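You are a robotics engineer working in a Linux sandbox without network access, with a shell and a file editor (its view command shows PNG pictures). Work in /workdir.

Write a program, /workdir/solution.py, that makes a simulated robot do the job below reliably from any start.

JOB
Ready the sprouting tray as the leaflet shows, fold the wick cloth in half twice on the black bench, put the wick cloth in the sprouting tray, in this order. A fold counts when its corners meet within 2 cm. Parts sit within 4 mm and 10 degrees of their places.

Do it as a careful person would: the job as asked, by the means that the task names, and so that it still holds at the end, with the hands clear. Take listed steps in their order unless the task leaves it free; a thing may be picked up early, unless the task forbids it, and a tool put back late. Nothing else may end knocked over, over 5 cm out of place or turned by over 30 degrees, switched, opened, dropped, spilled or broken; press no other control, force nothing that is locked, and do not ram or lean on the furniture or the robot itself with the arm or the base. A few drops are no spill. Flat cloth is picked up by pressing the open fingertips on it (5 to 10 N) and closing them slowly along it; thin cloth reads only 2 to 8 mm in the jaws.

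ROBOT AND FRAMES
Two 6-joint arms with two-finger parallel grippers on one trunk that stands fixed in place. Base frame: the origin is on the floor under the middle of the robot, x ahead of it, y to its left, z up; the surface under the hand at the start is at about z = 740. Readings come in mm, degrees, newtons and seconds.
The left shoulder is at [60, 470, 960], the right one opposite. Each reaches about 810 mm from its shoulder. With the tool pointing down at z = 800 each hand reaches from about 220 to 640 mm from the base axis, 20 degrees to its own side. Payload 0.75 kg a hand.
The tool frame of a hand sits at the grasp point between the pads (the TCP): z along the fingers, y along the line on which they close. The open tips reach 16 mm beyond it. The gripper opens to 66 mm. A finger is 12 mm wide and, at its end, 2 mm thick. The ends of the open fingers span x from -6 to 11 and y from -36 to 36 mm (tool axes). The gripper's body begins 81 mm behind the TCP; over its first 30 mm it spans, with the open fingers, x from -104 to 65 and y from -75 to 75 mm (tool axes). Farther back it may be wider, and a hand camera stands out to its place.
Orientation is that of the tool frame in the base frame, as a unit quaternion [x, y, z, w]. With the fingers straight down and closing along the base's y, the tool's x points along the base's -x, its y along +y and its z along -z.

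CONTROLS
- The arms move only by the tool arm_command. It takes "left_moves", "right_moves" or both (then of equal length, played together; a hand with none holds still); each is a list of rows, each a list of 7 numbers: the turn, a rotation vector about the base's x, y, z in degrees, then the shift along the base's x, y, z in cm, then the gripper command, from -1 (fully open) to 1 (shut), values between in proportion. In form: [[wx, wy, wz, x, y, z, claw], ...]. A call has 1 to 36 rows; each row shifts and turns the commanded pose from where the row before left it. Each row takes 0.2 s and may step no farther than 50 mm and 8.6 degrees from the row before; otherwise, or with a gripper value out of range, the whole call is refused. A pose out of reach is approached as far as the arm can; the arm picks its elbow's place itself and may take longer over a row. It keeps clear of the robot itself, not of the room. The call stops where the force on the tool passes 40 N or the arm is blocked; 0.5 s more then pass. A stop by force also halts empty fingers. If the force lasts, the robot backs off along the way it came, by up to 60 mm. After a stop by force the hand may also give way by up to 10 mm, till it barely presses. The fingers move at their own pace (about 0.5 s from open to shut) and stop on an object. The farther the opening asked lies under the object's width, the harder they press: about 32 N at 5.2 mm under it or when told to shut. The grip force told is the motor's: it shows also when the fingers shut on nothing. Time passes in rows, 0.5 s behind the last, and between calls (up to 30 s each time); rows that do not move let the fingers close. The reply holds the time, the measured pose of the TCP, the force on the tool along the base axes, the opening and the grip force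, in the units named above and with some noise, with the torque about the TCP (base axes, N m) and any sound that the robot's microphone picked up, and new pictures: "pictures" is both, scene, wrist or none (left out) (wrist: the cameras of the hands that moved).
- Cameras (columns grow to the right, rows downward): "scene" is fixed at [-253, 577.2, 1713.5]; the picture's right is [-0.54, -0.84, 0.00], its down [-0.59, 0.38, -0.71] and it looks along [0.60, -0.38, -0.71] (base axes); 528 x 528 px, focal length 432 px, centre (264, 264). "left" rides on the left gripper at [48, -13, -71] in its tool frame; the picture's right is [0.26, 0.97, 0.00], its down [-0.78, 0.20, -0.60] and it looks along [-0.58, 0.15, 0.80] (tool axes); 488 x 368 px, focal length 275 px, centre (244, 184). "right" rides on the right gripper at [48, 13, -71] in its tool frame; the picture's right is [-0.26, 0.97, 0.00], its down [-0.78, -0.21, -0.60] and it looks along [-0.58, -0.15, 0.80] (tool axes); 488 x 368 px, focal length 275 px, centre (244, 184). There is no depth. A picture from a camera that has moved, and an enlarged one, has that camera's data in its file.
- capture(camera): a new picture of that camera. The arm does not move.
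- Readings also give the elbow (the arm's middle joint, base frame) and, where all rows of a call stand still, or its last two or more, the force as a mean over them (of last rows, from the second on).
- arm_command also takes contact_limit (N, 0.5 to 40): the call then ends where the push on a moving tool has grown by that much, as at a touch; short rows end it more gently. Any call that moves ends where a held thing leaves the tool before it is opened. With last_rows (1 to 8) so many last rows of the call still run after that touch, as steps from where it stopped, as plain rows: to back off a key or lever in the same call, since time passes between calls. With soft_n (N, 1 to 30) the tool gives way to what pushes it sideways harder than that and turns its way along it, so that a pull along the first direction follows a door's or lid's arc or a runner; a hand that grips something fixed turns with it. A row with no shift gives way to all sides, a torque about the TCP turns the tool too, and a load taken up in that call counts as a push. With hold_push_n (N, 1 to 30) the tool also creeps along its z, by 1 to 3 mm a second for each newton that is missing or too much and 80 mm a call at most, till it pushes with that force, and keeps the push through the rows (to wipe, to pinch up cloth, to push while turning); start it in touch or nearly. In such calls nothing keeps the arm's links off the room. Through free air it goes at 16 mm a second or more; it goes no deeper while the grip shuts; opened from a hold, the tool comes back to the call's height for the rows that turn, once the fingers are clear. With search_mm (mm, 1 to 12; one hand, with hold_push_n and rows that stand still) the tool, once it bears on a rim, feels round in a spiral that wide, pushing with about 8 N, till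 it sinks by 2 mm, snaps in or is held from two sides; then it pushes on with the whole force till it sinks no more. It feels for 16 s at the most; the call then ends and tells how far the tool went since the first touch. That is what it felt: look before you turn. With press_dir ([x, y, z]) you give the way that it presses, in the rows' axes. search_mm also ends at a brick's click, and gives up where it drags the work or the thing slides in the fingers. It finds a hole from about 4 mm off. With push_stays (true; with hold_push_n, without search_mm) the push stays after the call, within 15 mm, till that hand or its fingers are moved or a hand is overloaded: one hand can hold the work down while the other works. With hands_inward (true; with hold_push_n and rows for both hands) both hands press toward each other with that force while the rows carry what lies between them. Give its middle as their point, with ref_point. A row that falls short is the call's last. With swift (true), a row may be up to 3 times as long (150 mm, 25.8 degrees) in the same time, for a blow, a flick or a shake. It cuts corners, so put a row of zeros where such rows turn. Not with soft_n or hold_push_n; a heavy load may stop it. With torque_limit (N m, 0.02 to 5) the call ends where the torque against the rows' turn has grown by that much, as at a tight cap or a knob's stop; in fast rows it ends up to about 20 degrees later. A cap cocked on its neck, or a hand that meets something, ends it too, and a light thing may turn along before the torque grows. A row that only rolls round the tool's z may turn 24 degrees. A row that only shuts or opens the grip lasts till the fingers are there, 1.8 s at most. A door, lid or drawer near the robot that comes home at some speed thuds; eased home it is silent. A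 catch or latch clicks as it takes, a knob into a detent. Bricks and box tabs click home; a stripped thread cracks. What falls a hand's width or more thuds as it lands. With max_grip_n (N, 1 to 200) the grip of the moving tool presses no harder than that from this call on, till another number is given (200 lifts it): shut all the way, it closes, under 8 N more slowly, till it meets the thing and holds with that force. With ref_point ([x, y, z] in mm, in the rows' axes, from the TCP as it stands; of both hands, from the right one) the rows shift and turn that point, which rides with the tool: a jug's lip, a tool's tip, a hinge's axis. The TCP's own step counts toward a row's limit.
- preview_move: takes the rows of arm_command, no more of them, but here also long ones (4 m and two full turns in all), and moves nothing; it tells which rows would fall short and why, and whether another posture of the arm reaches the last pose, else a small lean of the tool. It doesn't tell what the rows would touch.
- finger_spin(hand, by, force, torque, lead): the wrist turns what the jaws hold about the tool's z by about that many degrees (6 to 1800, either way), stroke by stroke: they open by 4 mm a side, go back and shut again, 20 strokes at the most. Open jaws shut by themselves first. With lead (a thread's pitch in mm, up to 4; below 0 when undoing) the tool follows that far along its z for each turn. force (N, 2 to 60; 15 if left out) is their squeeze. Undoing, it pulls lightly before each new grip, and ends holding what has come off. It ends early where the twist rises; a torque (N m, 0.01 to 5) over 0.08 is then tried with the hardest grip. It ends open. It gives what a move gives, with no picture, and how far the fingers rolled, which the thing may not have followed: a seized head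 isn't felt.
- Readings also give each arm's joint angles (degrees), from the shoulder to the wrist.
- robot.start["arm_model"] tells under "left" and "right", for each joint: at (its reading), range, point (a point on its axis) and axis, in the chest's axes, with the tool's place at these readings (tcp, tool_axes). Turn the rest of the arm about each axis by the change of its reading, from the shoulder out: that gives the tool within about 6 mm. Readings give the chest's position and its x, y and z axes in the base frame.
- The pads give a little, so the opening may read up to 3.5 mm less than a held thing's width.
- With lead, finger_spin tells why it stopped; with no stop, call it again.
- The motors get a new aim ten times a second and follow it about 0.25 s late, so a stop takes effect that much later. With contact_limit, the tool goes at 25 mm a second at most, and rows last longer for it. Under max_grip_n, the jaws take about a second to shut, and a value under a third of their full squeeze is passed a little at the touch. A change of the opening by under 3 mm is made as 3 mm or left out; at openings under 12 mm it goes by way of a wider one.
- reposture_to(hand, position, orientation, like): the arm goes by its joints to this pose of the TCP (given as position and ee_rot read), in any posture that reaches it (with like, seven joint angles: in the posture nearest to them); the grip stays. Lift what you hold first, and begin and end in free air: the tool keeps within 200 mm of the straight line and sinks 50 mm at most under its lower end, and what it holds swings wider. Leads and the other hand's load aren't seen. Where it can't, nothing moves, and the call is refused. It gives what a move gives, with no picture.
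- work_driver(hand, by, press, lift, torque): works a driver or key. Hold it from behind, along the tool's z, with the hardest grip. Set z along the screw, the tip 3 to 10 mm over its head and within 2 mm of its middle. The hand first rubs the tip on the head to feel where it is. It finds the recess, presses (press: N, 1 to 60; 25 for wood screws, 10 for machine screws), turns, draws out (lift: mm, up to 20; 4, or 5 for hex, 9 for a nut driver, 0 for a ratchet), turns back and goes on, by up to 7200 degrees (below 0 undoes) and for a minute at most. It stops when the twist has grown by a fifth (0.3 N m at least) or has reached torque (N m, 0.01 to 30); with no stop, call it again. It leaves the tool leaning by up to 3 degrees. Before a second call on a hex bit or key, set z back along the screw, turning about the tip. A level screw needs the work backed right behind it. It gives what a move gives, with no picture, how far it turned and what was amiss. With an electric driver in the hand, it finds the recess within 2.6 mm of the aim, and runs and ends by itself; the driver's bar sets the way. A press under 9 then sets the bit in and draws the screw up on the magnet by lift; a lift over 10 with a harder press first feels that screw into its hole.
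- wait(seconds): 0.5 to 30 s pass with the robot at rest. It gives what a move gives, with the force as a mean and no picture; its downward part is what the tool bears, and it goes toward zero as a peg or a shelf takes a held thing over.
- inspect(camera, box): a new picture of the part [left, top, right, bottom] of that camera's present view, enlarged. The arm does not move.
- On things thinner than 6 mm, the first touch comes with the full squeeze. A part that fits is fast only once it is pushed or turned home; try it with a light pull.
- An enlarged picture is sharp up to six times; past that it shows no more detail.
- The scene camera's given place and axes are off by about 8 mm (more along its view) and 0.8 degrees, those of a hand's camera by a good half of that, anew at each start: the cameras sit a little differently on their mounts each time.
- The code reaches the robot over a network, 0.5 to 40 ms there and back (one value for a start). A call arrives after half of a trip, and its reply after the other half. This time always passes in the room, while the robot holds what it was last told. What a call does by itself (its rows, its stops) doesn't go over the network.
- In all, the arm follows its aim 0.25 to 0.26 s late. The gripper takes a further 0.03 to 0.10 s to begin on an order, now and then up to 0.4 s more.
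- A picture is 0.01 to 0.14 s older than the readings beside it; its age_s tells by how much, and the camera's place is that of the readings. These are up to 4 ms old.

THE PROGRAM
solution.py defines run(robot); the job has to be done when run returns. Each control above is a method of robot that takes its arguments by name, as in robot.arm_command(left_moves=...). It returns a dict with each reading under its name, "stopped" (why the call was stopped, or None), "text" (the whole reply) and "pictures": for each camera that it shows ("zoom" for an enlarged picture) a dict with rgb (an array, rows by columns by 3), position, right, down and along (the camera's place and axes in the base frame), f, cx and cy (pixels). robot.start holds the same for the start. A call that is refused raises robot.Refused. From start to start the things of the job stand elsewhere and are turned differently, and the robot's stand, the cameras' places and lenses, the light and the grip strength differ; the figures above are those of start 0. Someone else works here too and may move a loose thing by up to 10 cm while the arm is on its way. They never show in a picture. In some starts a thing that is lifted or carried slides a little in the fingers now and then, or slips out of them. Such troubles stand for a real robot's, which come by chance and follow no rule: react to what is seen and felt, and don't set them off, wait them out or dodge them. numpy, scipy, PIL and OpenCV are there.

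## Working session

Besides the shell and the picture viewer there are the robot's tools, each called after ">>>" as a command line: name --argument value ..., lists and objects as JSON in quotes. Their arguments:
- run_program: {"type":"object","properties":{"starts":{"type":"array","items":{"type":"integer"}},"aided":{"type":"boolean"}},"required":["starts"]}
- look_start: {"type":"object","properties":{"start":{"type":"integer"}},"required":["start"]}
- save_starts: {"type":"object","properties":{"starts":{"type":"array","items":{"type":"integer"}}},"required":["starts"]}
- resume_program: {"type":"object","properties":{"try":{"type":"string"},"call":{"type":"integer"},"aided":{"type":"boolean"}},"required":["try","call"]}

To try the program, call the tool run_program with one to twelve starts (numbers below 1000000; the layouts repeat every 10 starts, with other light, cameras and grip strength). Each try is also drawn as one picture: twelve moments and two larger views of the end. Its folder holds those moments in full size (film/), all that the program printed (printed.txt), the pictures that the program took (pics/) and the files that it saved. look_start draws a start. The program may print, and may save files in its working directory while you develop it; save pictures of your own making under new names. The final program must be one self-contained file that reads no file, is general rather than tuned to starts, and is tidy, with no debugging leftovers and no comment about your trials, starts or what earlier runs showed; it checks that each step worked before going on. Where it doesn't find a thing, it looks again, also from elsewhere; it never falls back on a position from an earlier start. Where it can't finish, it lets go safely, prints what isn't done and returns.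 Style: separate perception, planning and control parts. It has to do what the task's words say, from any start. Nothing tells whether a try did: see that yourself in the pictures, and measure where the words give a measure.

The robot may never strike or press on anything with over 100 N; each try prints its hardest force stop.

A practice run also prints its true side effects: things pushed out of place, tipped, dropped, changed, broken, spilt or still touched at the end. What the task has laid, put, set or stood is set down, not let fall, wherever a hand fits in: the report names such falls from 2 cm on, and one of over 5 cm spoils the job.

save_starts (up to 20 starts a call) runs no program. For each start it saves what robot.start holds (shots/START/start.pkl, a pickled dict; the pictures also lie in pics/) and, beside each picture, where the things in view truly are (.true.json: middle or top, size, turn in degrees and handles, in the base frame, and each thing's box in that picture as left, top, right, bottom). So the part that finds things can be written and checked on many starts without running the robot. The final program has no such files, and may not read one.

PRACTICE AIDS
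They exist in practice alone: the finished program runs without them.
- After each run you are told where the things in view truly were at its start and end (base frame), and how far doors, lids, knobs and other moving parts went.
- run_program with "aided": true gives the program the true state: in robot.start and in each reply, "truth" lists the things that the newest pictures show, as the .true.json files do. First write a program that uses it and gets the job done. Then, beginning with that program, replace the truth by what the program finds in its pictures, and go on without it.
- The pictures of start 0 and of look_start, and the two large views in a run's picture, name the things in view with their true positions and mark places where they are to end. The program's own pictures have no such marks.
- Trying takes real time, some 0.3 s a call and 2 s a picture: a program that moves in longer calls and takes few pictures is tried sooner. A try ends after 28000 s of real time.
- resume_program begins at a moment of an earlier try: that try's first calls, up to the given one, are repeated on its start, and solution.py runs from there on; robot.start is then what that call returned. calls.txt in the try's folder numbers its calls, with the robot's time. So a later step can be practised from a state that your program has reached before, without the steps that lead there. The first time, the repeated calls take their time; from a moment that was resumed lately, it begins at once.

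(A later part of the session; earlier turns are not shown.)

```bash
cd /workdir && cat src/00_geometry.py src/10_model.py src/20_vision.py
```

```text
"""Ready the sprouting tray, fold the wick cloth twice and lay it in the tray.

Lengths are in mm, angles in degrees, poses are 4x4 matrices in the base frame.
The file has five parts: geometry, the robot's model, perception, control, and
the planning and steps of the job.
"""
from dataclasses import dataclass, field

import cv2
import numpy as np
from scipy.ndimage import gaussian_filter1d
from scipy.optimize import least_squares
from scipy.spatial.transform import Rotation


class Trouble(Exception):
    """A step could not be done."""


# ============================================================================
# Geometry
# ============================================================================

BENCH_Z = 740.0
UP = np.array([0.0, 0.0, 1.0])


def unit(v):
    v = np.asarray(v, float)
    return v / np.maximum(np.linalg.norm(v, axis=-1, keepdims=True), 1e-12)


def wrap(angle):
    return (angle + 180.0) % 360.0 - 180.0


def heading(azimuth):
    return np.array([np.cos(np.radians(azimuth)), np.sin(np.radians(azimuth)), 0.0])


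def azimuth_of(v):
    return float(np.degrees(np.arctan2(v[1], v[0])))


def angle_between(a, b):
    return float(np.degrees(np.arccos(np.clip(unit(a) @ unit(b), -1.0, 1.0))))


def rotation(vector):
    """Rotation matrix of a rotation vector given in degrees."""
    return cv2.Rodrigues(np.radians(np.asarray(vector, float)))[0]


def rotation_vector(matrix):
    return Rotation.from_matrix(matrix).as_rotvec(degrees=True)


def frame(axes=None, origin=(0.0, 0.0, 0.0)):
    pose = np.eye(4)
    if axes is not None:
        pose[:3, :3] = axes
    pose[:3, 3] = origin
    return pose


def level_frame(origin, yaw):
    return frame(rotation([0, 0, yaw]), origin)


def inverse(pose):
    return frame(pose[:3, :3].T, -pose[:3, :3].T @ pose[:3, 3])


def carry(pose, points):
    """Points given in a frame, expressed in that frame's parent."""
    return np.asarray(points, float) @ pose[:3, :3].T + pose[:3, 3]


def shifted(pose, shift):
    return frame(pose[:3, :3], pose[:3, 3] + shift)


def nudged(pose, step):
    """The pose shifted by step[:3] and turned about its origin by step[3:]."""
    return frame(rotation(step[3:]) @ pose[:3, :3], pose[:3, 3] + step[:3])


def turned(pose, vector, pivot):
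    turn = rotation(vector)
    return frame(turn, pivot - turn @ pivot) @ pose


def difference(pose, base):
    """The step that nudges base into pose."""
    return np.r_[pose[:3, 3] - base[:3, 3], rotation_vector(pose[:3, :3] @ base[:3, :3].T)]


def yaw_of(pose):
    return azimuth_of(pose[:3, 0])


def tool_pose(point, azimuth, tilt):
    """Fingers down, leaning by tilt toward the azimuth, and closing across it."""
    axes = rotation([0, 0, azimuth]) @ rotation([0, -tilt, 0]) @ np.diag([-1.0, 1.0, -1.0])
    return frame(axes, point)


# ============================================================================
# The robot's model: kinematics and the errors of its readings
# ============================================================================

FULL_OPENING = 66.0
FINGERTIP = np.array([3.0, 0.0, 15.5])      # middle of the fingers' end, tool frame
PAD = np.array([2.0, 0.0, 5.0])             # where the pads bear on a part


class ArmModel:
    """Tells where a hand and its camera truly are, given what the motors read."""

    JOINTS = [0, 1, 3, 4, 5, 6]
    OFFSET_SPREAD = np.array([0.7, 2.0, 2.0, 2.5, 3.0, 2.5])
    BEND_SPREAD = np.array([1.0, 1.0])
    MOUNT_TURN_SPREAD = 0.3

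    def __init__(self, start, side):
        data = start["arm_model"][side]
        chest = np.array(start["chest position"], float)
        self.home = np.array(data["at"], float)[self.JOINTS]
        self.limits = np.array(data["range"], float)[self.JOINTS]
        self.points = np.array(data["point"], float)[self.JOINTS] + chest
        self.axes = unit(np.array(data["axis"], float)[self.JOINTS])
        axes = Rotation.from_matrix(np.array(data["tool_axes"]).T).as_matrix()
        self.tool = frame(axes, data["tcp"] + chest)
        self.shoulder = self.points[1]
        self.hand_length = np.linalg.norm(self.tool[:3, 3] - self.points[4])
        upper = self.points[2] - self.shoulder
        self.upper_length = np.linalg.norm(upper)
        self.fore_length = np.linalg.norm(self.points[4] - self.points[2])
        self.least_rise = np.radians(90.0 - angle_between(upper, UP) - (self.limits[1, 1] - self.home[1]))
        self.errors = np.zeros(8)
        self.mount = np.eye(4)

    def forward(self, joints, with_jacobian=False):
        pose, axes, points = np.eye(4), [], []
        for axis, point, angle in zip(self.axes, self.points, joints - self.home):
            axes.append(pose[:3, :3] @ axis)
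            points.append(carry(pose, point))
            turn = rotation(axis * angle)
            pose = pose @ frame(turn, point - turn @ point)
        pose = pose @ self.tool
        if not with_jacobian:
            return pose
        linear = np.radians(np.cross(axes, pose[:3, 3] - points))
        return pose, np.vstack([linear.T, np.transpose(axes)])

    def solve(self, pose, joints):
        """The joint angles for a pose, in the posture nearest to the given one."""
        weights = np.array([1.0, 1.0, 1.0, 3.0, 3.0, 3.0])
        joints = np.array(joints, float)
        for _ in range(60):
            now, jacobian = self.forward(joints, True)
            miss = difference(pose, now) * weights
            if np.abs(miss).max() < 0.01:
                break
            jacobian = jacobian * weights[:, None]
            step = np.linalg.solve(jacobian.T @ jacobian + 0.01 * np.eye(6), jacobian.T @ miss)
            joints += step * min(1.0, 12.0 / np.abs(step).max())
        return joints

    def refined(self, joints, pose):
        """Joint angles that agree best with their own rounded readings and with the tool's."""
        now, jacobian = self.forward(joints, True)
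        weights = np.array([0.5, 0.5, 0.5, 0.7, 0.7, 0.7])
        jacobian = jacobian * weights[:, None]
        return joints + np.linalg.solve(jacobian.T @ jacobian + np.eye(6), jacobian.T @ (difference(pose, now) * weights))

    def joint_errors(self, joints, errors):
        """Fixed offsets, and the bend of shoulder and elbow under their weight."""
        upper = np.sin(np.radians(joints[1] + 11.0))
        fore = np.sin(np.radians(joints[1] + joints[2]))
        bend = np.zeros(6)
        bend[1] = errors[6] * (0.6 * upper + 0.4 * fore)
        bend[2] = errors[7] * fore
        return errors[:6] + bend

    def true_pose(self, joints, errors=None):
        errors = self.errors if errors is None else errors
        return self.forward(joints + self.joint_errors(joints, errors))

    def reading_for(self, pose, joints):
        """The joint readings at which the tool truly has this pose."""
        true = self.solve(pose, joints + self.joint_errors(joints, self.errors))
        for _ in range(2):
            joints = true - self.joint_errors(joints, self.errors)
        return joints

    def spare_reach(self, pose):
        """How much farther the arm could stretch with the tool in this pose."""
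        wrist = pose[:3, 3] - self.hand_length * pose[:3, 2] - self.shoulder
        out = np.hypot(*wrist[:2])
        rise = max(np.arctan2(wrist[2], out), self.least_rise)
        return self.fore_length - np.hypot(out - self.upper_length * np.cos(rise),
                                           wrist[2] - self.upper_length * np.sin(rise))

    def calibrate(self, sightings):
        """Fit the errors to sightings of one thing that stands still on the bench.

        Returns the thing's pose and the worst remaining misfit, in standard deviations.
        """
        play = np.diag(np.array([0.8, 0.8, 0.8, 0.2, 0.2, 0.2]) ** 2)
        whiten = [np.linalg.cholesky(np.linalg.inv(s.covariance + play)).T for s in sightings]
        seen = [inverse(s.picture.camera) @ s.pose for s in sightings]
        last = sightings[-1].pose
        spread = np.r_[self.OFFSET_SPREAD, self.BEND_SPREAD, [self.MOUNT_TURN_SPREAD] * 3]

        def turned_mount(x):
            return frame(rotation(x[8:11]), FINGERTIP) @ frame(None, -FINGERTIP) @ self.mount

        def thing(x):
            return level_frame([last[0, 3] + x[11], last[1, 3] + x[12], BENCH_Z], yaw_of(last) + x[13])

        def misfit(x):
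            mount, place = turned_mount(x), thing(x)
            parts = [w @ difference(self.true_pose(s.picture.joints, x[:8]) @ mount @ relative, place)
                     for s, relative, w in zip(sightings, seen, whiten)]
            return np.concatenate(parts + [x[:11] / spread])

        best = least_squares(misfit, np.r_[self.errors, np.zeros(6)], loss="soft_l1", f_scale=2.0)
        self.errors, self.mount = best.x[:8], turned_mount(best.x)
        return thing(best.x), float(np.abs(best.fun).max())


# ============================================================================
# Perception: pictures, and fitting solids to their edges
# ============================================================================

def colour_features(rgb):
    """Two measures of tint that do not depend on the light's strength, and brightness."""
    r, g, b = np.moveaxis(np.log(np.asarray(rgb, np.float32) + 12.0), -1, 0)
    return np.stack([r - g, b - (r + g) / 2, (r + g + b) / 6], -1)


class Picture:
    """A picture, with the pose that its camera is believed to have."""

    def __init__(self, data, camera=None):
        self.rgb = np.ascontiguousarray(data["rgb"], dtype=np.uint8)
        self.colours = self.rgb.astype(np.float32)
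        self.focal = float(data["f"])
        self.centre = np.array([data["cx"], data["cy"]], float)
        self.size = np.array(self.rgb.shape[1::-1])
        self.camera = stated_camera(data) if camera is None else camera
        self.tool = None
        self.joints = None
        self.hidden = np.zeros(self.rgb.shape[:2], np.uint8)

    @property
    def eye(self):
        return self.camera[:3, 3]

    def project(self, points):
        local = (np.asarray(points, float) - self.eye) @ self.camera[:3, :3]
        return local[..., :2] / np.maximum(local[..., 2:], 1.0) * self.focal + self.centre

    def scale_at(self, point):
        """Pixels per mm."""
        return self.focal / np.linalg.norm(point - self.eye)

    def rays(self, pixels):
        flat = (np.asarray(pixels, float) - self.centre) / self.focal
        return unit(np.concatenate([flat, np.ones_like(flat[..., :1])], -1) @ self.camera[:3, :3].T)

    def on_level(self, pixels, z):
        """Where the pixels' rays meet a level plane; very far off if they do not."""
        rays = self.rays(pixels)
        return self.eye + rays * ((z - self.eye[2]) / np.minimum(rays[..., 2], -1e-3))[..., None]

    def lookup(self, image, pixels):
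        column, row = np.moveaxis(np.clip(pixels, 0, self.size - 1).astype(int), -1, 0)
        return image[row, column]

    def shows(self, pixels, margin=2.0):
        inside = np.all((pixels > margin) & (pixels < self.size - margin), -1)
        return inside & (self.lookup(self.hidden, pixels) == 0)

    def sample(self, pixels):
        """Colours at a two-dimensional array of pixels."""
        grid = (pixels - 0.5).astype(np.float32)
        return cv2.remap(self.colours, grid[..., 0], grid[..., 1], cv2.INTER_LINEAR,
                         borderMode=cv2.BORDER_REPLICATE)

    def hide_fingers(self, opening):
        for sign in (1, -1):
            corners = []
            for height, margin in ((-1.0, 1.2), (25.0, 1.8), (45.0, 4.0), (68.0, 9.0)):
                for x in (7.8 + 0.205 * height + margin, -1.9 - 0.365 * height - margin):
                    for y in (-0.8, 2.4 + 0.43 * height + margin):
                        corners.append([x, sign * (opening / 2 + y), FINGERTIP[2] - height])
            pixels = np.clip(self.project(carry(self.tool, corners)), -20000, 20000)
            cv2.fillConvexPoly(self.hidden, cv2.convexHull(pixels.astype(np.int32)), 1)


def stated_camera(data):
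    axes = np.stack([data["right"], data["down"], data["along"]], 1)
    return frame(Rotation.from_matrix(axes).as_matrix(), data["position"])


def stated_tool(reply, side):
    return frame(Rotation.from_quat(reply[side + "_ee_rot"]).as_matrix(), reply[side + "_position"])


COLOURS = {
    "red": (205, 55, 40), "purple": (120, 65, 150), "yellow": (230, 180, 40),
    "blue": (45, 90, 175), "green": (75, 130, 75), "white": (240, 240, 240),
    "clear": (150, 150, 150), "grey": (120, 120, 120), "metal": (np.nan, np.nan, np.nan),
}


@dataclass
class Solid:
    """A box between two corners, or the upright cylinder inside that box.

    Its edges are looked for only in pictures with at least the given scale, in
    pixels per mm. A solid of no colour only hides what is behind it.
    """
    low: np.ndarray
    high: np.ndarray
    colour: str
    round: bool = False
    scale: float = 0.0
    pose: np.ndarray = field(default_factory=lambda: np.eye(4))

    def placed(self, pose, traced=True):
        return Solid(self.low, self.high, self.colour, self.round, self.scale if traced else np.inf, pose @ self.pose)

    def hit(self, eye, rays):
        """Distance along each ray to the solid (inf for a miss), and the face that it meets."""
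        start = carry(inverse(self.pose), eye)
        rays = rays @ self.pose[:3, :3] + 1e-12
        a, b = (self.low - start) / rays, (self.high - start) / rays
        near, far = np.minimum(a, b), np.maximum(a, b)
        if self.round:
            offset = (start - (self.low + self.high) / 2)[:2]
            square = (rays[:, :2] ** 2).sum(1)
            middle = -(rays[:, :2] @ offset) / square
            spread = middle ** 2 - (offset @ offset - ((self.high[0] - self.low[0]) / 2) ** 2) / square
            half = np.where(spread > 0, np.sqrt(np.abs(spread)), -1.0)
            near[:, :2], far[:, :2] = (middle - half)[:, None], (middle + half)[:, None]
        enter = near.max(1)
        return np.where((enter < far.min(1)) & (enter > 0), enter, np.inf), near.argmax(1)

    def edges(self, eye):
        """Points on the edges and on the outline, each with the edge's direction."""
        middle, size = (self.low + self.high) / 2, self.high - self.low
        points, directions = [], []

        def add_line(start, direction, length):
            count = int(np.clip(length / 2.5, 2, 30))
            along = (np.arange(count) + 0.5) / count * length
            points.append(start + along[:, None] * direction)
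            directions.append(np.tile(direction, (count, 1)))

        if self.round:
            radius = size[0] / 2
            angles = np.linspace(0, 2 * np.pi, int(16 + 1.5 * radius), endpoint=False)
            spokes = np.stack([np.cos(angles), np.sin(angles), 0 * angles], 1)
            for z in ([self.high[2]] if size[2] < 1 else [self.low[2], self.high[2]]):
                points.append([middle[0], middle[1], z] + radius * spokes)
                directions.append(np.cross(UP, spokes))
            offset = carry(inverse(self.pose), eye) - middle
            if size[2] >= 1 and np.hypot(*offset[:2]) > radius:
                grazing = np.degrees(np.arccos(radius / np.hypot(*offset[:2])))
                for sign in (1, -1):
                    foot = middle - UP * size[2] / 2 + radius * heading(azimuth_of(offset) + sign * grazing)
                    add_line(foot, UP, size[2])
        else:
            for axis in np.flatnonzero(size > 5):
                for corner in ((0, 0), (0, 1), (1, 0), (1, 1)):
                    add_line(self.low + np.insert(corner, axis, 0) * size, np.eye(3)[axis], size[axis])
        return carry(self.pose, np.vstack(points)), np.vstack(directions) @ self.pose[:3, :3].T


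def box(x, y, z, colour):
    low, high = np.array([x, y, z], float).T
    return Solid(low, high, colour)


def cylinder(radius, z, colour, at=(0.0, 0.0), scale=0.0):
    low = np.array([at[0] - radius, at[1] - radius, z[0]], float)
    high = np.array([at[0] + radius, at[1] + radius, z[1]], float)
    return Solid(low, high, colour, True, scale)


def first_hits(solids, eye, rays):
    """For each ray the index of the nearest solid (-1 for none), its face and its distance."""
    hits = [solid.hit(eye, rays) for solid in solids]
    distances, faces = np.array([h[0] for h in hits]), np.array([h[1] for h in hits])
    nearest, each = distances.argmin(0), np.arange(len(rays))
    distance = distances[nearest, each]
    return np.where(np.isfinite(distance), nearest, -1), faces[nearest, each], distance


def image_normals(picture, points, directions):
    pixels = picture.project(points)
    along = unit(picture.project(points + 0.05 * directions) - pixels)
    return pixels, np.stack([-along[:, 1], along[:, 0]], 1)


def visible_edges(picture, solids):
    """Edge points that the picture should show, with their direction and change of colour."""
    traced = [(i, *s.edges(picture.eye)) for i, s in enumerate(solids)
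              if s.colour and picture.scale_at(carry(s.pose, (s.low + s.high) / 2)) > s.scale]
    owner = np.concatenate([np.full(len(points), i) for i, points, _ in traced])
    points, directions = np.vstack([t[1] for t in traced]), np.vstack([t[2] for t in traced])
    pixels, normals = image_normals(picture, points, directions)
    distance = np.linalg.norm(points - picture.eye, axis=1)
    step = normals * (0.3 * picture.focal / distance)[:, None]
    (a, face_a, far_a), (b, face_b, far_b) = (
        first_hits(solids, picture.eye, picture.rays(pixels + sign * step)) for sign in (-1, 1))
    names = np.array([s.colour or "" for s in solids] + ["grey"])
    crease = (a == b) & (face_a != face_b) & (names[a] == "grey")
    keep = picture.shows(pixels) & ((a == owner) | (b == owner)) & (names[a] != "") & (names[b] != "")
    keep &= crease | (names[a] != names[b]) | ((a < 0) != (b < 0))
    keep &= np.abs(np.minimum(far_a, far_b) - distance) < 4.0
    features = colour_features([COLOURS[name or "grey"] for name in names])
    features[-1, 2] = np.nan
    change = np.nan_to_num(features[b] - features[a])
    change[np.linalg.norm(change, axis=1) < 0.2] = 0.0
    return points[keep], directions[keep], unit(change[keep])


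def find_edges(picture, pixels, normals, changes, reach):
    """Look along each normal for an edge of the expected kind: its offset, and whether there is one."""
    offsets = np.arange(-reach - 2.0, reach + 2.01, 0.5)
    profiles = picture.sample(pixels[:, None] + offsets[None, :, None] * normals[:, None])
    strength = np.linalg.norm(gaussian_filter1d(profiles, 1.8, axis=1, order=1), axis=-1)
    slopes = unit(gaussian_filter1d(colour_features(profiles), 2.2, axis=1, order=1))
    agreement = np.where(changes.any(1)[:, None], (slopes * changes[:, None]).sum(-1), 1.0)
    peak = (strength >= np.roll(strength, 1, 1)) & (strength > np.roll(strength, -1, 1))
    score = np.sqrt(strength) * peak * (agreement > 0.3) * agreement * np.exp(-0.5 * (offsets / reach) ** 2)
    score[:, np.abs(offsets) > reach] = 0.0
    best, each = np.clip(score.argmax(1), 1, len(offsets) - 2), np.arange(len(pixels))
    before, top, after = (strength[each, best + k] for k in (-1, 0, 1))
    fine = np.clip(0.5 * (before - after) / np.minimum(before - 2 * top + after, -1e-6), -1, 1)
    offset = offsets[best] + 0.5 * fine
    found = (score[each, best] > 0) & (top > 1.5) & picture.shows(pixels + offset[:, None] * normals)
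    return offset, found


@dataclass
class Sighting:
    """A thing's pose as fitted in one picture."""
    picture: Picture
    pose: np.ndarray
    covariance: np.ndarray
    matched: int
    share: float


def fit_pose(picture, edges_at, pose, spread, reaches, expected=None):
    """Move a pose till the edges that edges_at(pose) lists lie on those in the picture.

    spread tells how far it may lie from the expected pose, as six deviations
    or as their covariance; reaches are the searches' lengths in pixels.
    """
    expected = pose if expected is None else expected
    prior = np.linalg.inv(spread if np.ndim(spread) == 2 else np.diag(np.square(spread, dtype=float)))
    information, close = prior, np.zeros(1, bool)
    for reach in reaches:
        points, directions, changes = edges_at(pose)
        if len(points) < 6:
            return Sighting(picture, pose, np.linalg.inv(prior), 0, 0.0)
        pixels, normals = image_normals(picture, points, directions)
        offset, found = find_edges(picture, pixels, normals, changes, reach)
        targets = pixels + offset[:, None] * normals
        local = carry(inverse(pose), points)

        def misses(trial):
            return ((picture.project(carry(trial, local)) - targets) * normals).sum(1)

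        noise = max(0.8, reach / 3.0)
        for tolerance in (reach / 2.0, reach / 3.0, reach / 4.0):
            miss = misses(pose)
            jacobian = np.stack([(misses(nudged(pose, 0.01 * e)) - miss) / 0.01 for e in np.eye(6)], 1)
            weight = found / (1 + (miss / tolerance) ** 2) ** 2 / noise ** 2
            information = jacobian.T @ (weight[:, None] * jacobian) + prior
            pull = jacobian.T @ (weight * miss) + prior @ difference(pose, expected)
            pose = nudged(pose, -np.linalg.solve(information, pull))
        close = found & (np.abs(misses(pose)) < max(1.0, reach / 2.5))
    return Sighting(picture, pose, np.linalg.inv(information), int(close.sum()), float(close.mean()))


def fit_solids(picture, solids, pose, spread, reaches, others=(), expected=None):
    """Fit a thing made of solids, with reaches in mm; others are placed solids that may hide it."""
    reaches = np.maximum(2.0, np.multiply(reaches, picture.scale_at(pose[:3, 3])))
    others = [solid.placed(np.eye(4), traced=False) for solid in others]

    def edges_at(trial):
        return visible_edges(picture, [solid.placed(trial) for solid in solids] + others)

    return fit_pose(picture, edges_at, pose, spread, reaches, expected)


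def sweep(picture, solids, poses, shifts, step, others=()):
    """Each pose, moved by the shift with which its edges agree best with the picture; the best of them first."""
    blur = max(1.2, 0.65 * step * picture.scale_at(poses[0][:3, 3]))
    smooth = cv2.GaussianBlur(colour_features(picture.rgb), (0, 0), blur)
    down, across = (slope * blur for slope in np.gradient(smooth, axis=(0, 1)))
    others = [solid.placed(np.eye(4), traced=False) for solid in others]
    trials = []
    for pose in poses:
        edges = visible_edges(picture, [solid.placed(pose) for solid in solids] + others)
        points, directions, changes = (data[::1 + len(data) // 150] for data in edges)
        _, normals = image_normals(picture, points, directions)
        pixels = picture.project(points + shifts[:, None])
        slopes = picture.lookup(across, pixels) * normals[:, :1] + picture.lookup(down, pixels) * normals[:, 1:]
        scores = np.where(changes.any(1), np.tanh((slopes * changes).sum(-1) / 0.07),
                          0.6 * np.tanh(np.abs(slopes[..., 2]) / 0.05))
        scores = (scores * picture.shows(pixels)).sum(1) * len(edges[0]) / max(len(points), 1)
        trials.append((scores.max(), shifted(pose, shifts[scores.argmax()])))
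    return [pose for _, pose in sorted(trials, key=lambda trial: -trial[0])]


def grid(first, second, step):
    """Shifts a step apart that fill the parallelogram spanned by two vectors, either way."""
    a, b = (np.linspace(-1, 1, 2 * int(np.linalg.norm(v) / step) + 1)[:, None] * v for v in (first, second))
    return (a[:, None] + b).reshape(-1, 3)


def finger_edges(opening):
    """The fingertips' outline in the tool frame: points, and directions with the finger on one hand."""
    points, directions = [], []
    for sign in (1, -1):
        front, back = np.array([7.8, opening / 2, FINGERTIP[2]]), np.array([-1.9, opening / 2, FINGERTIP[2]])
        for start, line, first, last, count in (
                (front + [0, 2.4, 0], np.array([8.2, 17.15, -40.0]), 0.05, 0.7, 12),
                (front, back - front, 0.15, 0.85, 6),
                (back, np.array([-14.6, 4.1, -40.0]), 0.05, 1.0, 14)):
            points.append((start + np.linspace(first, last, count)[:, None] * line) * [1, sign, 1])
            way = -1.0 if count == 12 else 1.0
            directions.append(np.tile(unit(line) * [1, sign, 1] * way * sign, (count, 1)))
    return np.vstack(points), np.vstack(directions)


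def find_camera_mount(data, tool, opening):
    """The hand camera's true pose in the tool frame, from the fingertips in its picture."""
    picture = Picture(data, inverse(tool) @ stated_camera(data))
    points, directions = finger_edges(opening)
    _, normals = image_normals(picture, points, directions)
    shifts = np.mgrid[-14:14.1:1.0, -14:14.1:1.0, -15:15.1:2.5].reshape(3, -1).T @ picture.camera[:3, :3].T
    pixels = picture.project(points + shifts[:, None])
    light = cv2.GaussianBlur(colour_features(picture.rgb)[..., 2], (0, 0), 0.7)
    contrast = picture.lookup(light, pixels + 4 * normals) - picture.lookup(light, pixels - 4 * normals)
    guess = frame(None, shifts[np.clip(contrast, -0.25, 0.3).sum(1).argmax()])
    lighter = np.tile(UP, (len(points), 1))
    fit = fit_pose(picture, lambda pose: (carry(pose, points), directions @ pose[:3, :3].T, lighter),
                   guess, [15, 15, 15, 0.5, 0.5, 0.5], (8, 5, 3, 2, 2), np.eye(4))
    return inverse(fit.pose) @ picture.camera, fit.share
```

```bash
cd /workdir && cat src/30_things.py src/50_control.py src/60_plan.py
```

```text
# ============================================================================
# Perception: the things of the job
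# ============================================================================

SOCKET_TOP = 26.0       # height of the tray's and the rack's top over the bench
SEAT = 6.0              # height of a seated part's foot over the bench


@dataclass
class Kind:
    """A kind of part. Its frame has the origin at its foot and z along it."""
    name: str
    colour: str
    solids: list
    width: float        # across the place where it is held
    grip_height: float  # where the pads bear on it
    mark_height: float  # of the middle of its coloured portion
    stem: float         # radius of the portion that enters the socket
    height: float


def dial(name, colour):
    solids = [cylinder(4.0, (0, 20), "metal"), cylinder(7.0, (20, 34), "metal"),
              cylinder(15.0, (33.8, 46.2), colour), cylinder(12.8, (46.7, 46.8), "white")]
    return Kind(name, colour, solids, 30.0, 40.0, 41.0, 4.0, 46.0)


FEEDER = Kind("drip feeder", "blue",
              [cylinder(10.0, (0, 20), "blue"), cylinder(14.0, (20, 31), "blue"),
               cylinder(16.0, (34, 86), "clear", scale=np.inf),
               *(cylinder(16.1, (z - 0.55, z + 0.55), "blue", scale=2.2) for z in (48, 60, 72))],
              32.0, 54.0, 25.0, 10.0, 86.0)
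THERMOMETER = dial("dial thermometer", "red")
METER = dial("moisture meter", "purple")
STAKE = Kind("name stake", "yellow",
             [cylinder(4.0, (0, 20), "yellow"), cylinder(7.0, (20, 34), "yellow"),
              box((-1.5, 1.5), (-15, 15), (34.5, 56), "yellow")],
             30.0, 44.0, 40.0, 4.0, 56.0)


@dataclass
class Socket:
    kind: Kind
    at: tuple
    filled: bool

    @property
    def seat(self):
        return frame(None, [*self.at, SEAT])


class Holder:
    """The tray or the rack. Its frame lies on the bench under the middle socket."""

    def __init__(self, name, body, sockets, ringed):
        self.name, self.body, self.sockets, self.ringed = name, body, sockets, ringed
        self.pose = None

    def solids(self):
        solids = list(self.body)
        for socket in self.sockets:
            kind, top = socket.kind, SOCKET_TOP
            if self.ringed:
                solids.append(cylinder(kind.stem + 7.4, (top, top + 0.1), kind.colour, socket.at))
            if socket.filled:
                solids += [solid.placed(socket.seat) for solid in kind.solids[1:]]
            else:
                bore = cylinder(kind.stem + 2.0, (top, top + 0.2), "green" if self.ringed else None, socket.at)
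                solids.append(bore)
        return solids

    def placed_solids(self):
        return [solid.placed(self.pose) for solid in self.solids()]

    def marks(self):
        """The coloured spots by which it is known: their colours and places."""
        return [(s.kind.colour, np.array([*s.at, SEAT + s.kind.mark_height if s.filled else SOCKET_TOP]))
                for s in self.sockets if s.filled or self.ringed]


def empty_tray():
    body = [box((-21.5, 21.5), (-110, 110), (0, SOCKET_TOP), "green"),
            box((-241, -21.5), (-109.5, 109.5), (0, SOCKET_TOP - 0.7), "green")]
    kinds = (FEEDER, THERMOMETER, STAKE, METER, FEEDER)
    sockets = [Socket(kind, (0.0, 46.0 * (2 - i)), False) for i, kind in enumerate(kinds)]
    return Holder("sprouting tray", body, sockets, True)


def full_rack():
    body = [box((-120, 120), (-24, 24), (1, SOCKET_TOP), "grey")]
    kinds = (THERMOMETER, METER, STAKE, FEEDER, FEEDER)
    sockets = [Socket(kind, (48.0 * (i - 2), 0.0), True) for i, kind in enumerate(kinds)]
    return Holder("socket block", body, sockets, False)


HUES = {"red": (2, 16, 0.42), "yellow": (48, 13, 0.5), "green": (122, 38, 0.18),
        "blue": (222, 22, 0.3), "purple": (283, 34, 0.22)}


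def colour_mask(picture, colour):
    smooth = cv2.GaussianBlur(picture.colours, (0, 0), 0.7)
    hue, saturation, value = np.moveaxis(cv2.cvtColor(smooth, cv2.COLOR_RGB2HSV), -1, 0)
    middle, width, least = HUES[colour]
    return (np.abs(wrap(hue - middle)) < width) & (saturation > least) & (value > 45) & (picture.hidden == 0)


def colour_spots(picture, colour, z, sizes=(8.0, 60.0)):
    """Where spots of a colour and of about a part's size would lie at this height."""
    mask = cv2.morphologyEx(colour_mask(picture, colour).astype(np.uint8), cv2.MORPH_CLOSE, np.ones((3, 3)))
    _, _, stats, _ = cv2.connectedComponentsWithStats(mask)
    stats = stats[1:][stats[1:, cv2.CC_STAT_AREA] >= 8]
    places = picture.on_level(stats[:, :2] + stats[:, 2:4] / 2, z)
    size = stats[:, 2:4].max(1) * np.linalg.norm(places - picture.eye, axis=1) / picture.focal
    return places[(size > sizes[0]) & (size < sizes[1]) & (np.linalg.norm(places[:, :2], axis=1) < 1200)]


def guess_poses(picture, holder):
    """Poses that put the holder's coloured marks on spots in the picture, the best first."""
    marks = holder.marks()
    local = np.array([place for _, place in marks])
    spots = [colour_spots(picture, colour, BENCH_Z + place[2]) for colour, place in marks]
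    guesses = []
    for i in range(len(marks)):
        for j in range(i):
            span = np.linalg.norm((local[i] - local[j])[:2])
            for a in spots[i]:
                for b in spots[j]:
                    stretch = np.linalg.norm((a - b)[:2]) / span
                    if not 0.7 < stretch < 1.35:
                        continue
                    axes = rotation([0, 0, azimuth_of(a - b) - azimuth_of(local[i] - local[j])])
                    middle = (local[i] + local[j]) / 2
                    places = (a + b) / 2 + (local - middle) @ axes.T * stretch
                    gaps = np.array([np.linalg.norm((s - p)[:, :2], axis=1).min(initial=99.0)
                                     for s, p in zip(spots, places)])
                    if (gaps < 14).sum() >= min(3, len(marks)):
                        origin = np.r_[(places.mean(0) - axes @ local.mean(0))[:2], BENCH_Z]
                        guesses.append((np.minimum(gaps, 20).sum() + 10 * abs(stretch - 1), frame(axes, origin)))
    distinct = []
    for _, pose in sorted(guesses, key=lambda guess: guess[0]):
        if all(np.abs(difference(pose, other)).max() > 6 for other in distinct):
            distinct.append(pose)
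    return distinct[:3]


def sight_holder(picture, holder, calibrated=True, others=()):
    """Find the tray or the rack in a picture: where it was last, else by its colours."""
    spread = [12, 12, 3, 0.6, 0.6, 5] if calibrated else [25, 25, 15, 4, 4, 6]
    solids = holder.solids()

    def refine(pose):
        level = level_frame([*pose[:2, 3], BENCH_Z], yaw_of(pose))
        return fit_solids(picture, solids, pose, spread, (7, 6, 4, 3, 2, 1.3, 0.9), others, level)

    def swept(pose):
        poses = [pose @ level_frame([0, 0, 0], yaw) for yaw in np.arange(-9, 9.1, 1.5)]
        return sweep(picture, solids, poses, grid(26 * heading(0), 26 * heading(90), 2.0), 2.0, others)[0]

    sightings = []
    if holder.pose is not None:
        sightings.append(refine(holder.pose))
        if sightings[0].share > 0.7 and sightings[0].matched > 25:
            return sightings[0]
    for pose in [holder.pose] * len(sightings) + guess_poses(picture, holder):
        sightings.append(refine(swept(pose)))
        if sightings[-1].share > 0.75 and sightings[-1].matched > 60:
            break
    return max((s for s in sightings if s.share > 0.55 and s.matched > 40), key=lambda s: s.matched, default=None)


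def sight_held(picture, kind, pose):
    """Fit a part that is pinched in the fingers, where it may have slid or swung."""
    (across, closing, along), pinch = picture.tool[:3, :3].T, carry(picture.tool, PAD)
    ways = np.array([np.r_[np.radians(np.cross(turn, pose[:3, 3] - pinch)), turn]
                     for turn in (2.0 * across, 3.0 * closing, 2.0 * along)]
                    + [np.r_[slide, 0, 0, 0] for slide in (2.0 * across, 0.8 * closing, 2.0 * along)])
    spread, reaches = ways.T @ ways, (2.0, 1.5, 1.0, 0.8, 0.6)
    best = fit_solids(picture, kind.solids, pose, spread, reaches)
    if best.share < 0.8:
        poses = [turned(pose, closing * angle, pinch) for angle in np.arange(-36, 37, 3)]
        starts = sweep(picture, kind.solids, poses, grid(10 * across, 16 * along, 1.0), 1.0)[:5]
        fits = [fit_solids(picture, kind.solids, start, spread, reaches) for start in starts]
        best = max([best] + fits, key=lambda fit: fit.share)
    return best if best.share > 0.5 else None


def sight_seated(picture, kind, seat, others):
    """Fit a part that should stand in a socket."""
    sighting = fit_solids(picture, kind.solids[1:], seat, [0.7, 0.7, 4.0, 1.0, 1.0, 6.0], (3, 2, 1.2, 0.8), others)
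    return sighting if sighting.share > 0.55 else None


# ============================================================================
# Control: moving the hands
# ============================================================================

PLAY = np.array([0.27, 0.72, 0.38, 0.15, 0.18, 0.1])     # a joint's lag behind its command, by friction
STIFFNESS = np.array([0.75, 4.0, 3.5, 0.18, 0.65, 0.18])  # N m per degree
FAST, STEADY, SLOW = 38.0, 18.0, 6.0                      # mm per row
SHUT = 0.0


def spaced(routes, speed):
    """Poses, one for each row, along routes that are travelled together with a gentle start and stop."""
    def length(a, b):
        step = difference(b, a)
        return max(np.linalg.norm(step[:3]), 5.5 * np.linalg.norm(step[3:]), 1e-3)

    legs = np.max([[length(a, b) for a, b in zip(route, route[1:])] for route in routes], 0)
    marks = np.r_[0.0, np.cumsum(legs)]
    count = int(np.ceil(marks[-1] / speed)) + (marks[-1] > 0.6 * speed) + (marks[-1] > 3 * speed)
    pace = np.minimum(np.minimum(np.arange(count) + 0.7, count - 0.5 - np.arange(count)) / 2.0, 1.0)
    rows = [[] for _ in routes]
    for done in np.cumsum(pace) / pace.sum() * marks[-1]:
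        leg = min(np.searchsorted(marks, done) - 1, len(legs) - 1)
        for route, poses in zip(routes, rows):
            poses.append(nudged(route[leg], difference(route[leg + 1], route[leg]) * (done - marks[leg]) / legs[leg]))
    return rows


class Hand:
    """One arm with its gripper and camera. All its poses are true ones, not readings."""

    def __init__(self, body, side):
        self.body, self.side = body, side
        self.model = ArmModel(body.robot.start, side)
        self.slack = np.zeros(6)      # where in the friction's play each joint's command lies
        self.sag = np.zeros(6)        # what is added to the commands to bear the load
        self.strain = np.zeros(6)     # how far the commands lie beyond something that the hand presses on
        self.load = 0.0
        self.aperture = FULL_OPENING
        self.read(body.robot.start)

    def read(self, reply):
        rough = np.array(reply[self.side + "_joint angles"], float)[ArmModel.JOINTS]
        self.joints = self.model.refined(rough, stated_tool(reply, self.side))
        self.opening = float(reply[self.side + "_width"])
        self.force = np.array(reply[self.side + "_ft_force"], float)

    @property
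    def pose(self):
        return self.model.true_pose(self.joints)

    @property
    def tip(self):
        return carry(self.pose, FINGERTIP)

    def commands(self, poses):
        """Joint commands, from the present one on, that overcome friction and load along the poses."""
        joints, slack = self.joints, self.slack
        commands = [joints + slack + self.sag + self.strain]
        for pose in poses:
            previous, joints = joints, self.model.reading_for(pose, joints)
            slack = np.clip(slack + 8.0 * (joints - previous), -PLAY, PLAY)
            lever = np.degrees(self.model.forward(joints, True)[1][2]) / 1000.0
            self.sag = self.load * lever / STIFFNESS
            commands.append(joints + slack + self.sag)
        self.slack = slack
        return commands

    def picture(self, data):
        picture = Picture(data, self.pose @ self.model.mount)
        picture.tool, picture.joints = self.pose, self.joints
        picture.hide_fingers(self.opening)
        return picture

    def look(self, window=None):
        """A new picture; with a window (left, top, right, bottom) an enlarged one."""
        if window is None:
            return self.picture(self.body.call("capture", camera=self.side)["pictures"][self.side])
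        box = [int(edge) for edge in window]
        return self.picture(self.body.call("inspect", camera=self.side, box=box)["pictures"]["zoom"])

    def move(self, *poses, speed=FAST, **options):
        return self.body.move({self: poses}, speed, **options)

    def shift(self, vector, speed=STEADY, **options):
        return self.move(shifted(self.pose, vector), speed=speed, **options)

    def set_opening(self, opening, rows=1):
        self.body.set_openings({self: opening}, rows)

    def settle(self, pose, point=FINGERTIP, level=1.8, height=2.5):
        """Bring a point that rides with the tool to where it is in the pose; the wrist does the last of it."""
        goal = carry(pose, point)
        for attempt in range(6):
            now = self.pose
            miss = goal - carry(now, point)
            askew = np.linalg.norm(difference(pose, now)[3:])
            lenience = 1.0 + 0.15 * attempt
            if abs(miss[2]) > height * lenience or np.linalg.norm(miss[:2]) > 4.0 or askew > 2.0 * lenience:
                self.move(pose, speed=STEADY)
            elif np.linalg.norm(miss[:2]) > level * lenience:
                wrist = now[:3, 3] - self.model.hand_length * now[:3, 2]
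                lever = carry(now, point) - wrist
                step = np.r_[miss[:2], -(miss[:2] @ lever[:2]) / lever[2]]
                self.move(turned(now, np.degrees(np.cross(lever, step)) / (lever @ lever), wrist), speed=STEADY)
            else:
                return True
        return False


class Body:
    """Both hands, and the calls to the robot."""

    def __init__(self, robot):
        self.robot = robot
        self.hands = {side: Hand(self, side) for side in ("left", "right")}

    def call(self, control, **arguments):
        reply = getattr(self.robot, control)(**arguments)
        for hand in self.hands.values():
            if hand.side + "_position" in reply:
                hand.read(reply)
        return reply

    def move(self, routes, speed=FAST, **options):
        """Move hands together through their poses. Returns why the move was stopped, or None."""
        tracks = spaced([[hand.pose, *poses] for hand, poses in routes.items()], speed)
        return self.follow(dict(zip(routes, tracks)), **options)

    def follow(self, tracks, pressing=False, opening=None, **options):
        """Move hands together through poses that lie a row apart, in free air or pressing on something.

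        If an opening is given, the fingers go to it on the way.
        """
        before = {hand: (hand.joints, hand.slack) for hand in tracks}
        steps, goals = {}, {}
        for hand, poses in tracks.items():
            commands = hand.commands(poses)
            goals[hand] = commands[-1] - hand.slack - hand.sag
            aims = [hand.model.forward(joints) for joints in commands]
            steps[hand] = np.array([difference(b, a) for a, b in zip(aims, aims[1:])])
        pieces = np.max([np.maximum(np.linalg.norm(s[:, :3], axis=1) / 49.0, np.linalg.norm(s[:, 3:], axis=1) / 8.4)
                         for s in steps.values()], 0).astype(int) + 1
        rows = {}
        for hand, some in steps.items():
            widths = np.linspace(hand.aperture, hand.aperture if opening is None else opening, pieces.sum() + 1)
            rows[hand] = list(map(self.row, np.repeat(some / pieces[:, None], pieces, 0), widths[1:]))
            hand.aperture = widths[-1]
        stopped = self.send(rows, **options)
        for hand, (joints, slack) in before.items():
            moved = hand.joints - joints
            short = np.zeros(6) if stopped else goals[hand] - hand.joints
            hand.strain = short * pressing
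            stuck = (np.abs(moved) < 0.08) & (not pressing)
            hand.slack = np.where(stuck, np.clip(hand.slack + short, -0.85 * PLAY, 0.85 * PLAY), hand.slack)
        return stopped

    def set_openings(self, openings, count=1):
        rows = {hand: [self.row(np.zeros(6), width) for width in np.linspace(hand.aperture, opening, count + 1)[1:]]
                for hand, opening in openings.items()}
        for hand, opening in openings.items():
            hand.aperture = opening
        self.send(rows)
        if any(opening == SHUT and hand.opening > 60 for hand, opening in openings.items()):
            self.call("wait", seconds=0.5)

    def send(self, rows, **options):
        for first in range(0, len(next(iter(rows.values()))), 36):
            moves = {hand.side + "_moves": some[first:first + 36] for hand, some in rows.items()}
            stopped = self.call("arm_command", **moves, **options)["stopped"]
            if stopped:
                return stopped
        return None

    @staticmethod
    def row(step, opening):
        claw = np.clip(1.0 - 2.0 * opening / FULL_OPENING, -1.0, 1.0)
        return [float(value) for value in (*step[3:], *(step[:3] / 10.0), claw)]


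# ============================================================================
# Planning: poses for looking, gripping and travelling
# ============================================================================

TRAVEL_Z = 930.0        # the fingertips clear everything but the leaflet at this height


def bearing(hand, point):
    return azimuth_of(np.asarray(point) - hand.model.shoulder)


def aimed(point, azimuth, tilt, offset=FINGERTIP):
    """The tool pose that puts a point of the tool frame on a point of the room."""
    return tool_pose(point, azimuth, tilt) @ frame(None, -np.asarray(offset, float))


def easy_tilt(hand, places, least, most, offset=FINGERTIP):
    """The least tilt with which the hand reaches each (point, azimuth) with a well bent elbow."""
    for tilt in np.arange(least, most + 0.1):
        spare = min(hand.model.spare_reach(aimed(point, azimuth, tilt, offset)) for point, azimuth in places)
        if spare > 60.0:
            break
    if spare < 5.0:
        raise Trouble(f"the {hand.side} hand cannot reach {np.round(places[0][0])}")
    return tilt


def view_pose(hand, point, azimuth, tilt, offset):
    """A pose from which the camera sees the point at the given place of the tool frame."""
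    for _ in range(12):
        pose = aimed(point, azimuth, tilt, offset)
        if hand.model.spare_reach(pose) > 10.0:
            break
        tilt, offset = min(tilt + 3.0, 40.0), np.add(offset, [-4.0, 0.0, 4.0])
    return pose


def within_reach(hand, pose):
    """The pose, drawn toward the shoulder as far as is needed."""
    missing = 8.0 - hand.model.spare_reach(pose)
    return shifted(pose, -heading(bearing(hand, pose[:3, 3])) * 1.1 * max(missing, 0.0))


def raised(hand, pose, z):
    """The pose with the fingertips at least that high."""
    return within_reach(hand, shifted(pose, UP * max(0.0, z - carry(pose, FINGERTIP)[2])))


def backed(pose, distance):
    return pose @ frame(None, [0.0, 0.0, -distance])


def over(hand, pose, z=TRAVEL_Z):
    """A route to the pose that crosses the bench at that height."""
    return [raised(hand, hand.pose, z), raised(hand, pose, z), pose]


def rest_pose(hand):
    side = np.sign(hand.model.shoulder[1])
    return tool_pose(hand.model.shoulder + [330.0, -70.0 * side, 40.0], -10.0 * side, 0.0)
```

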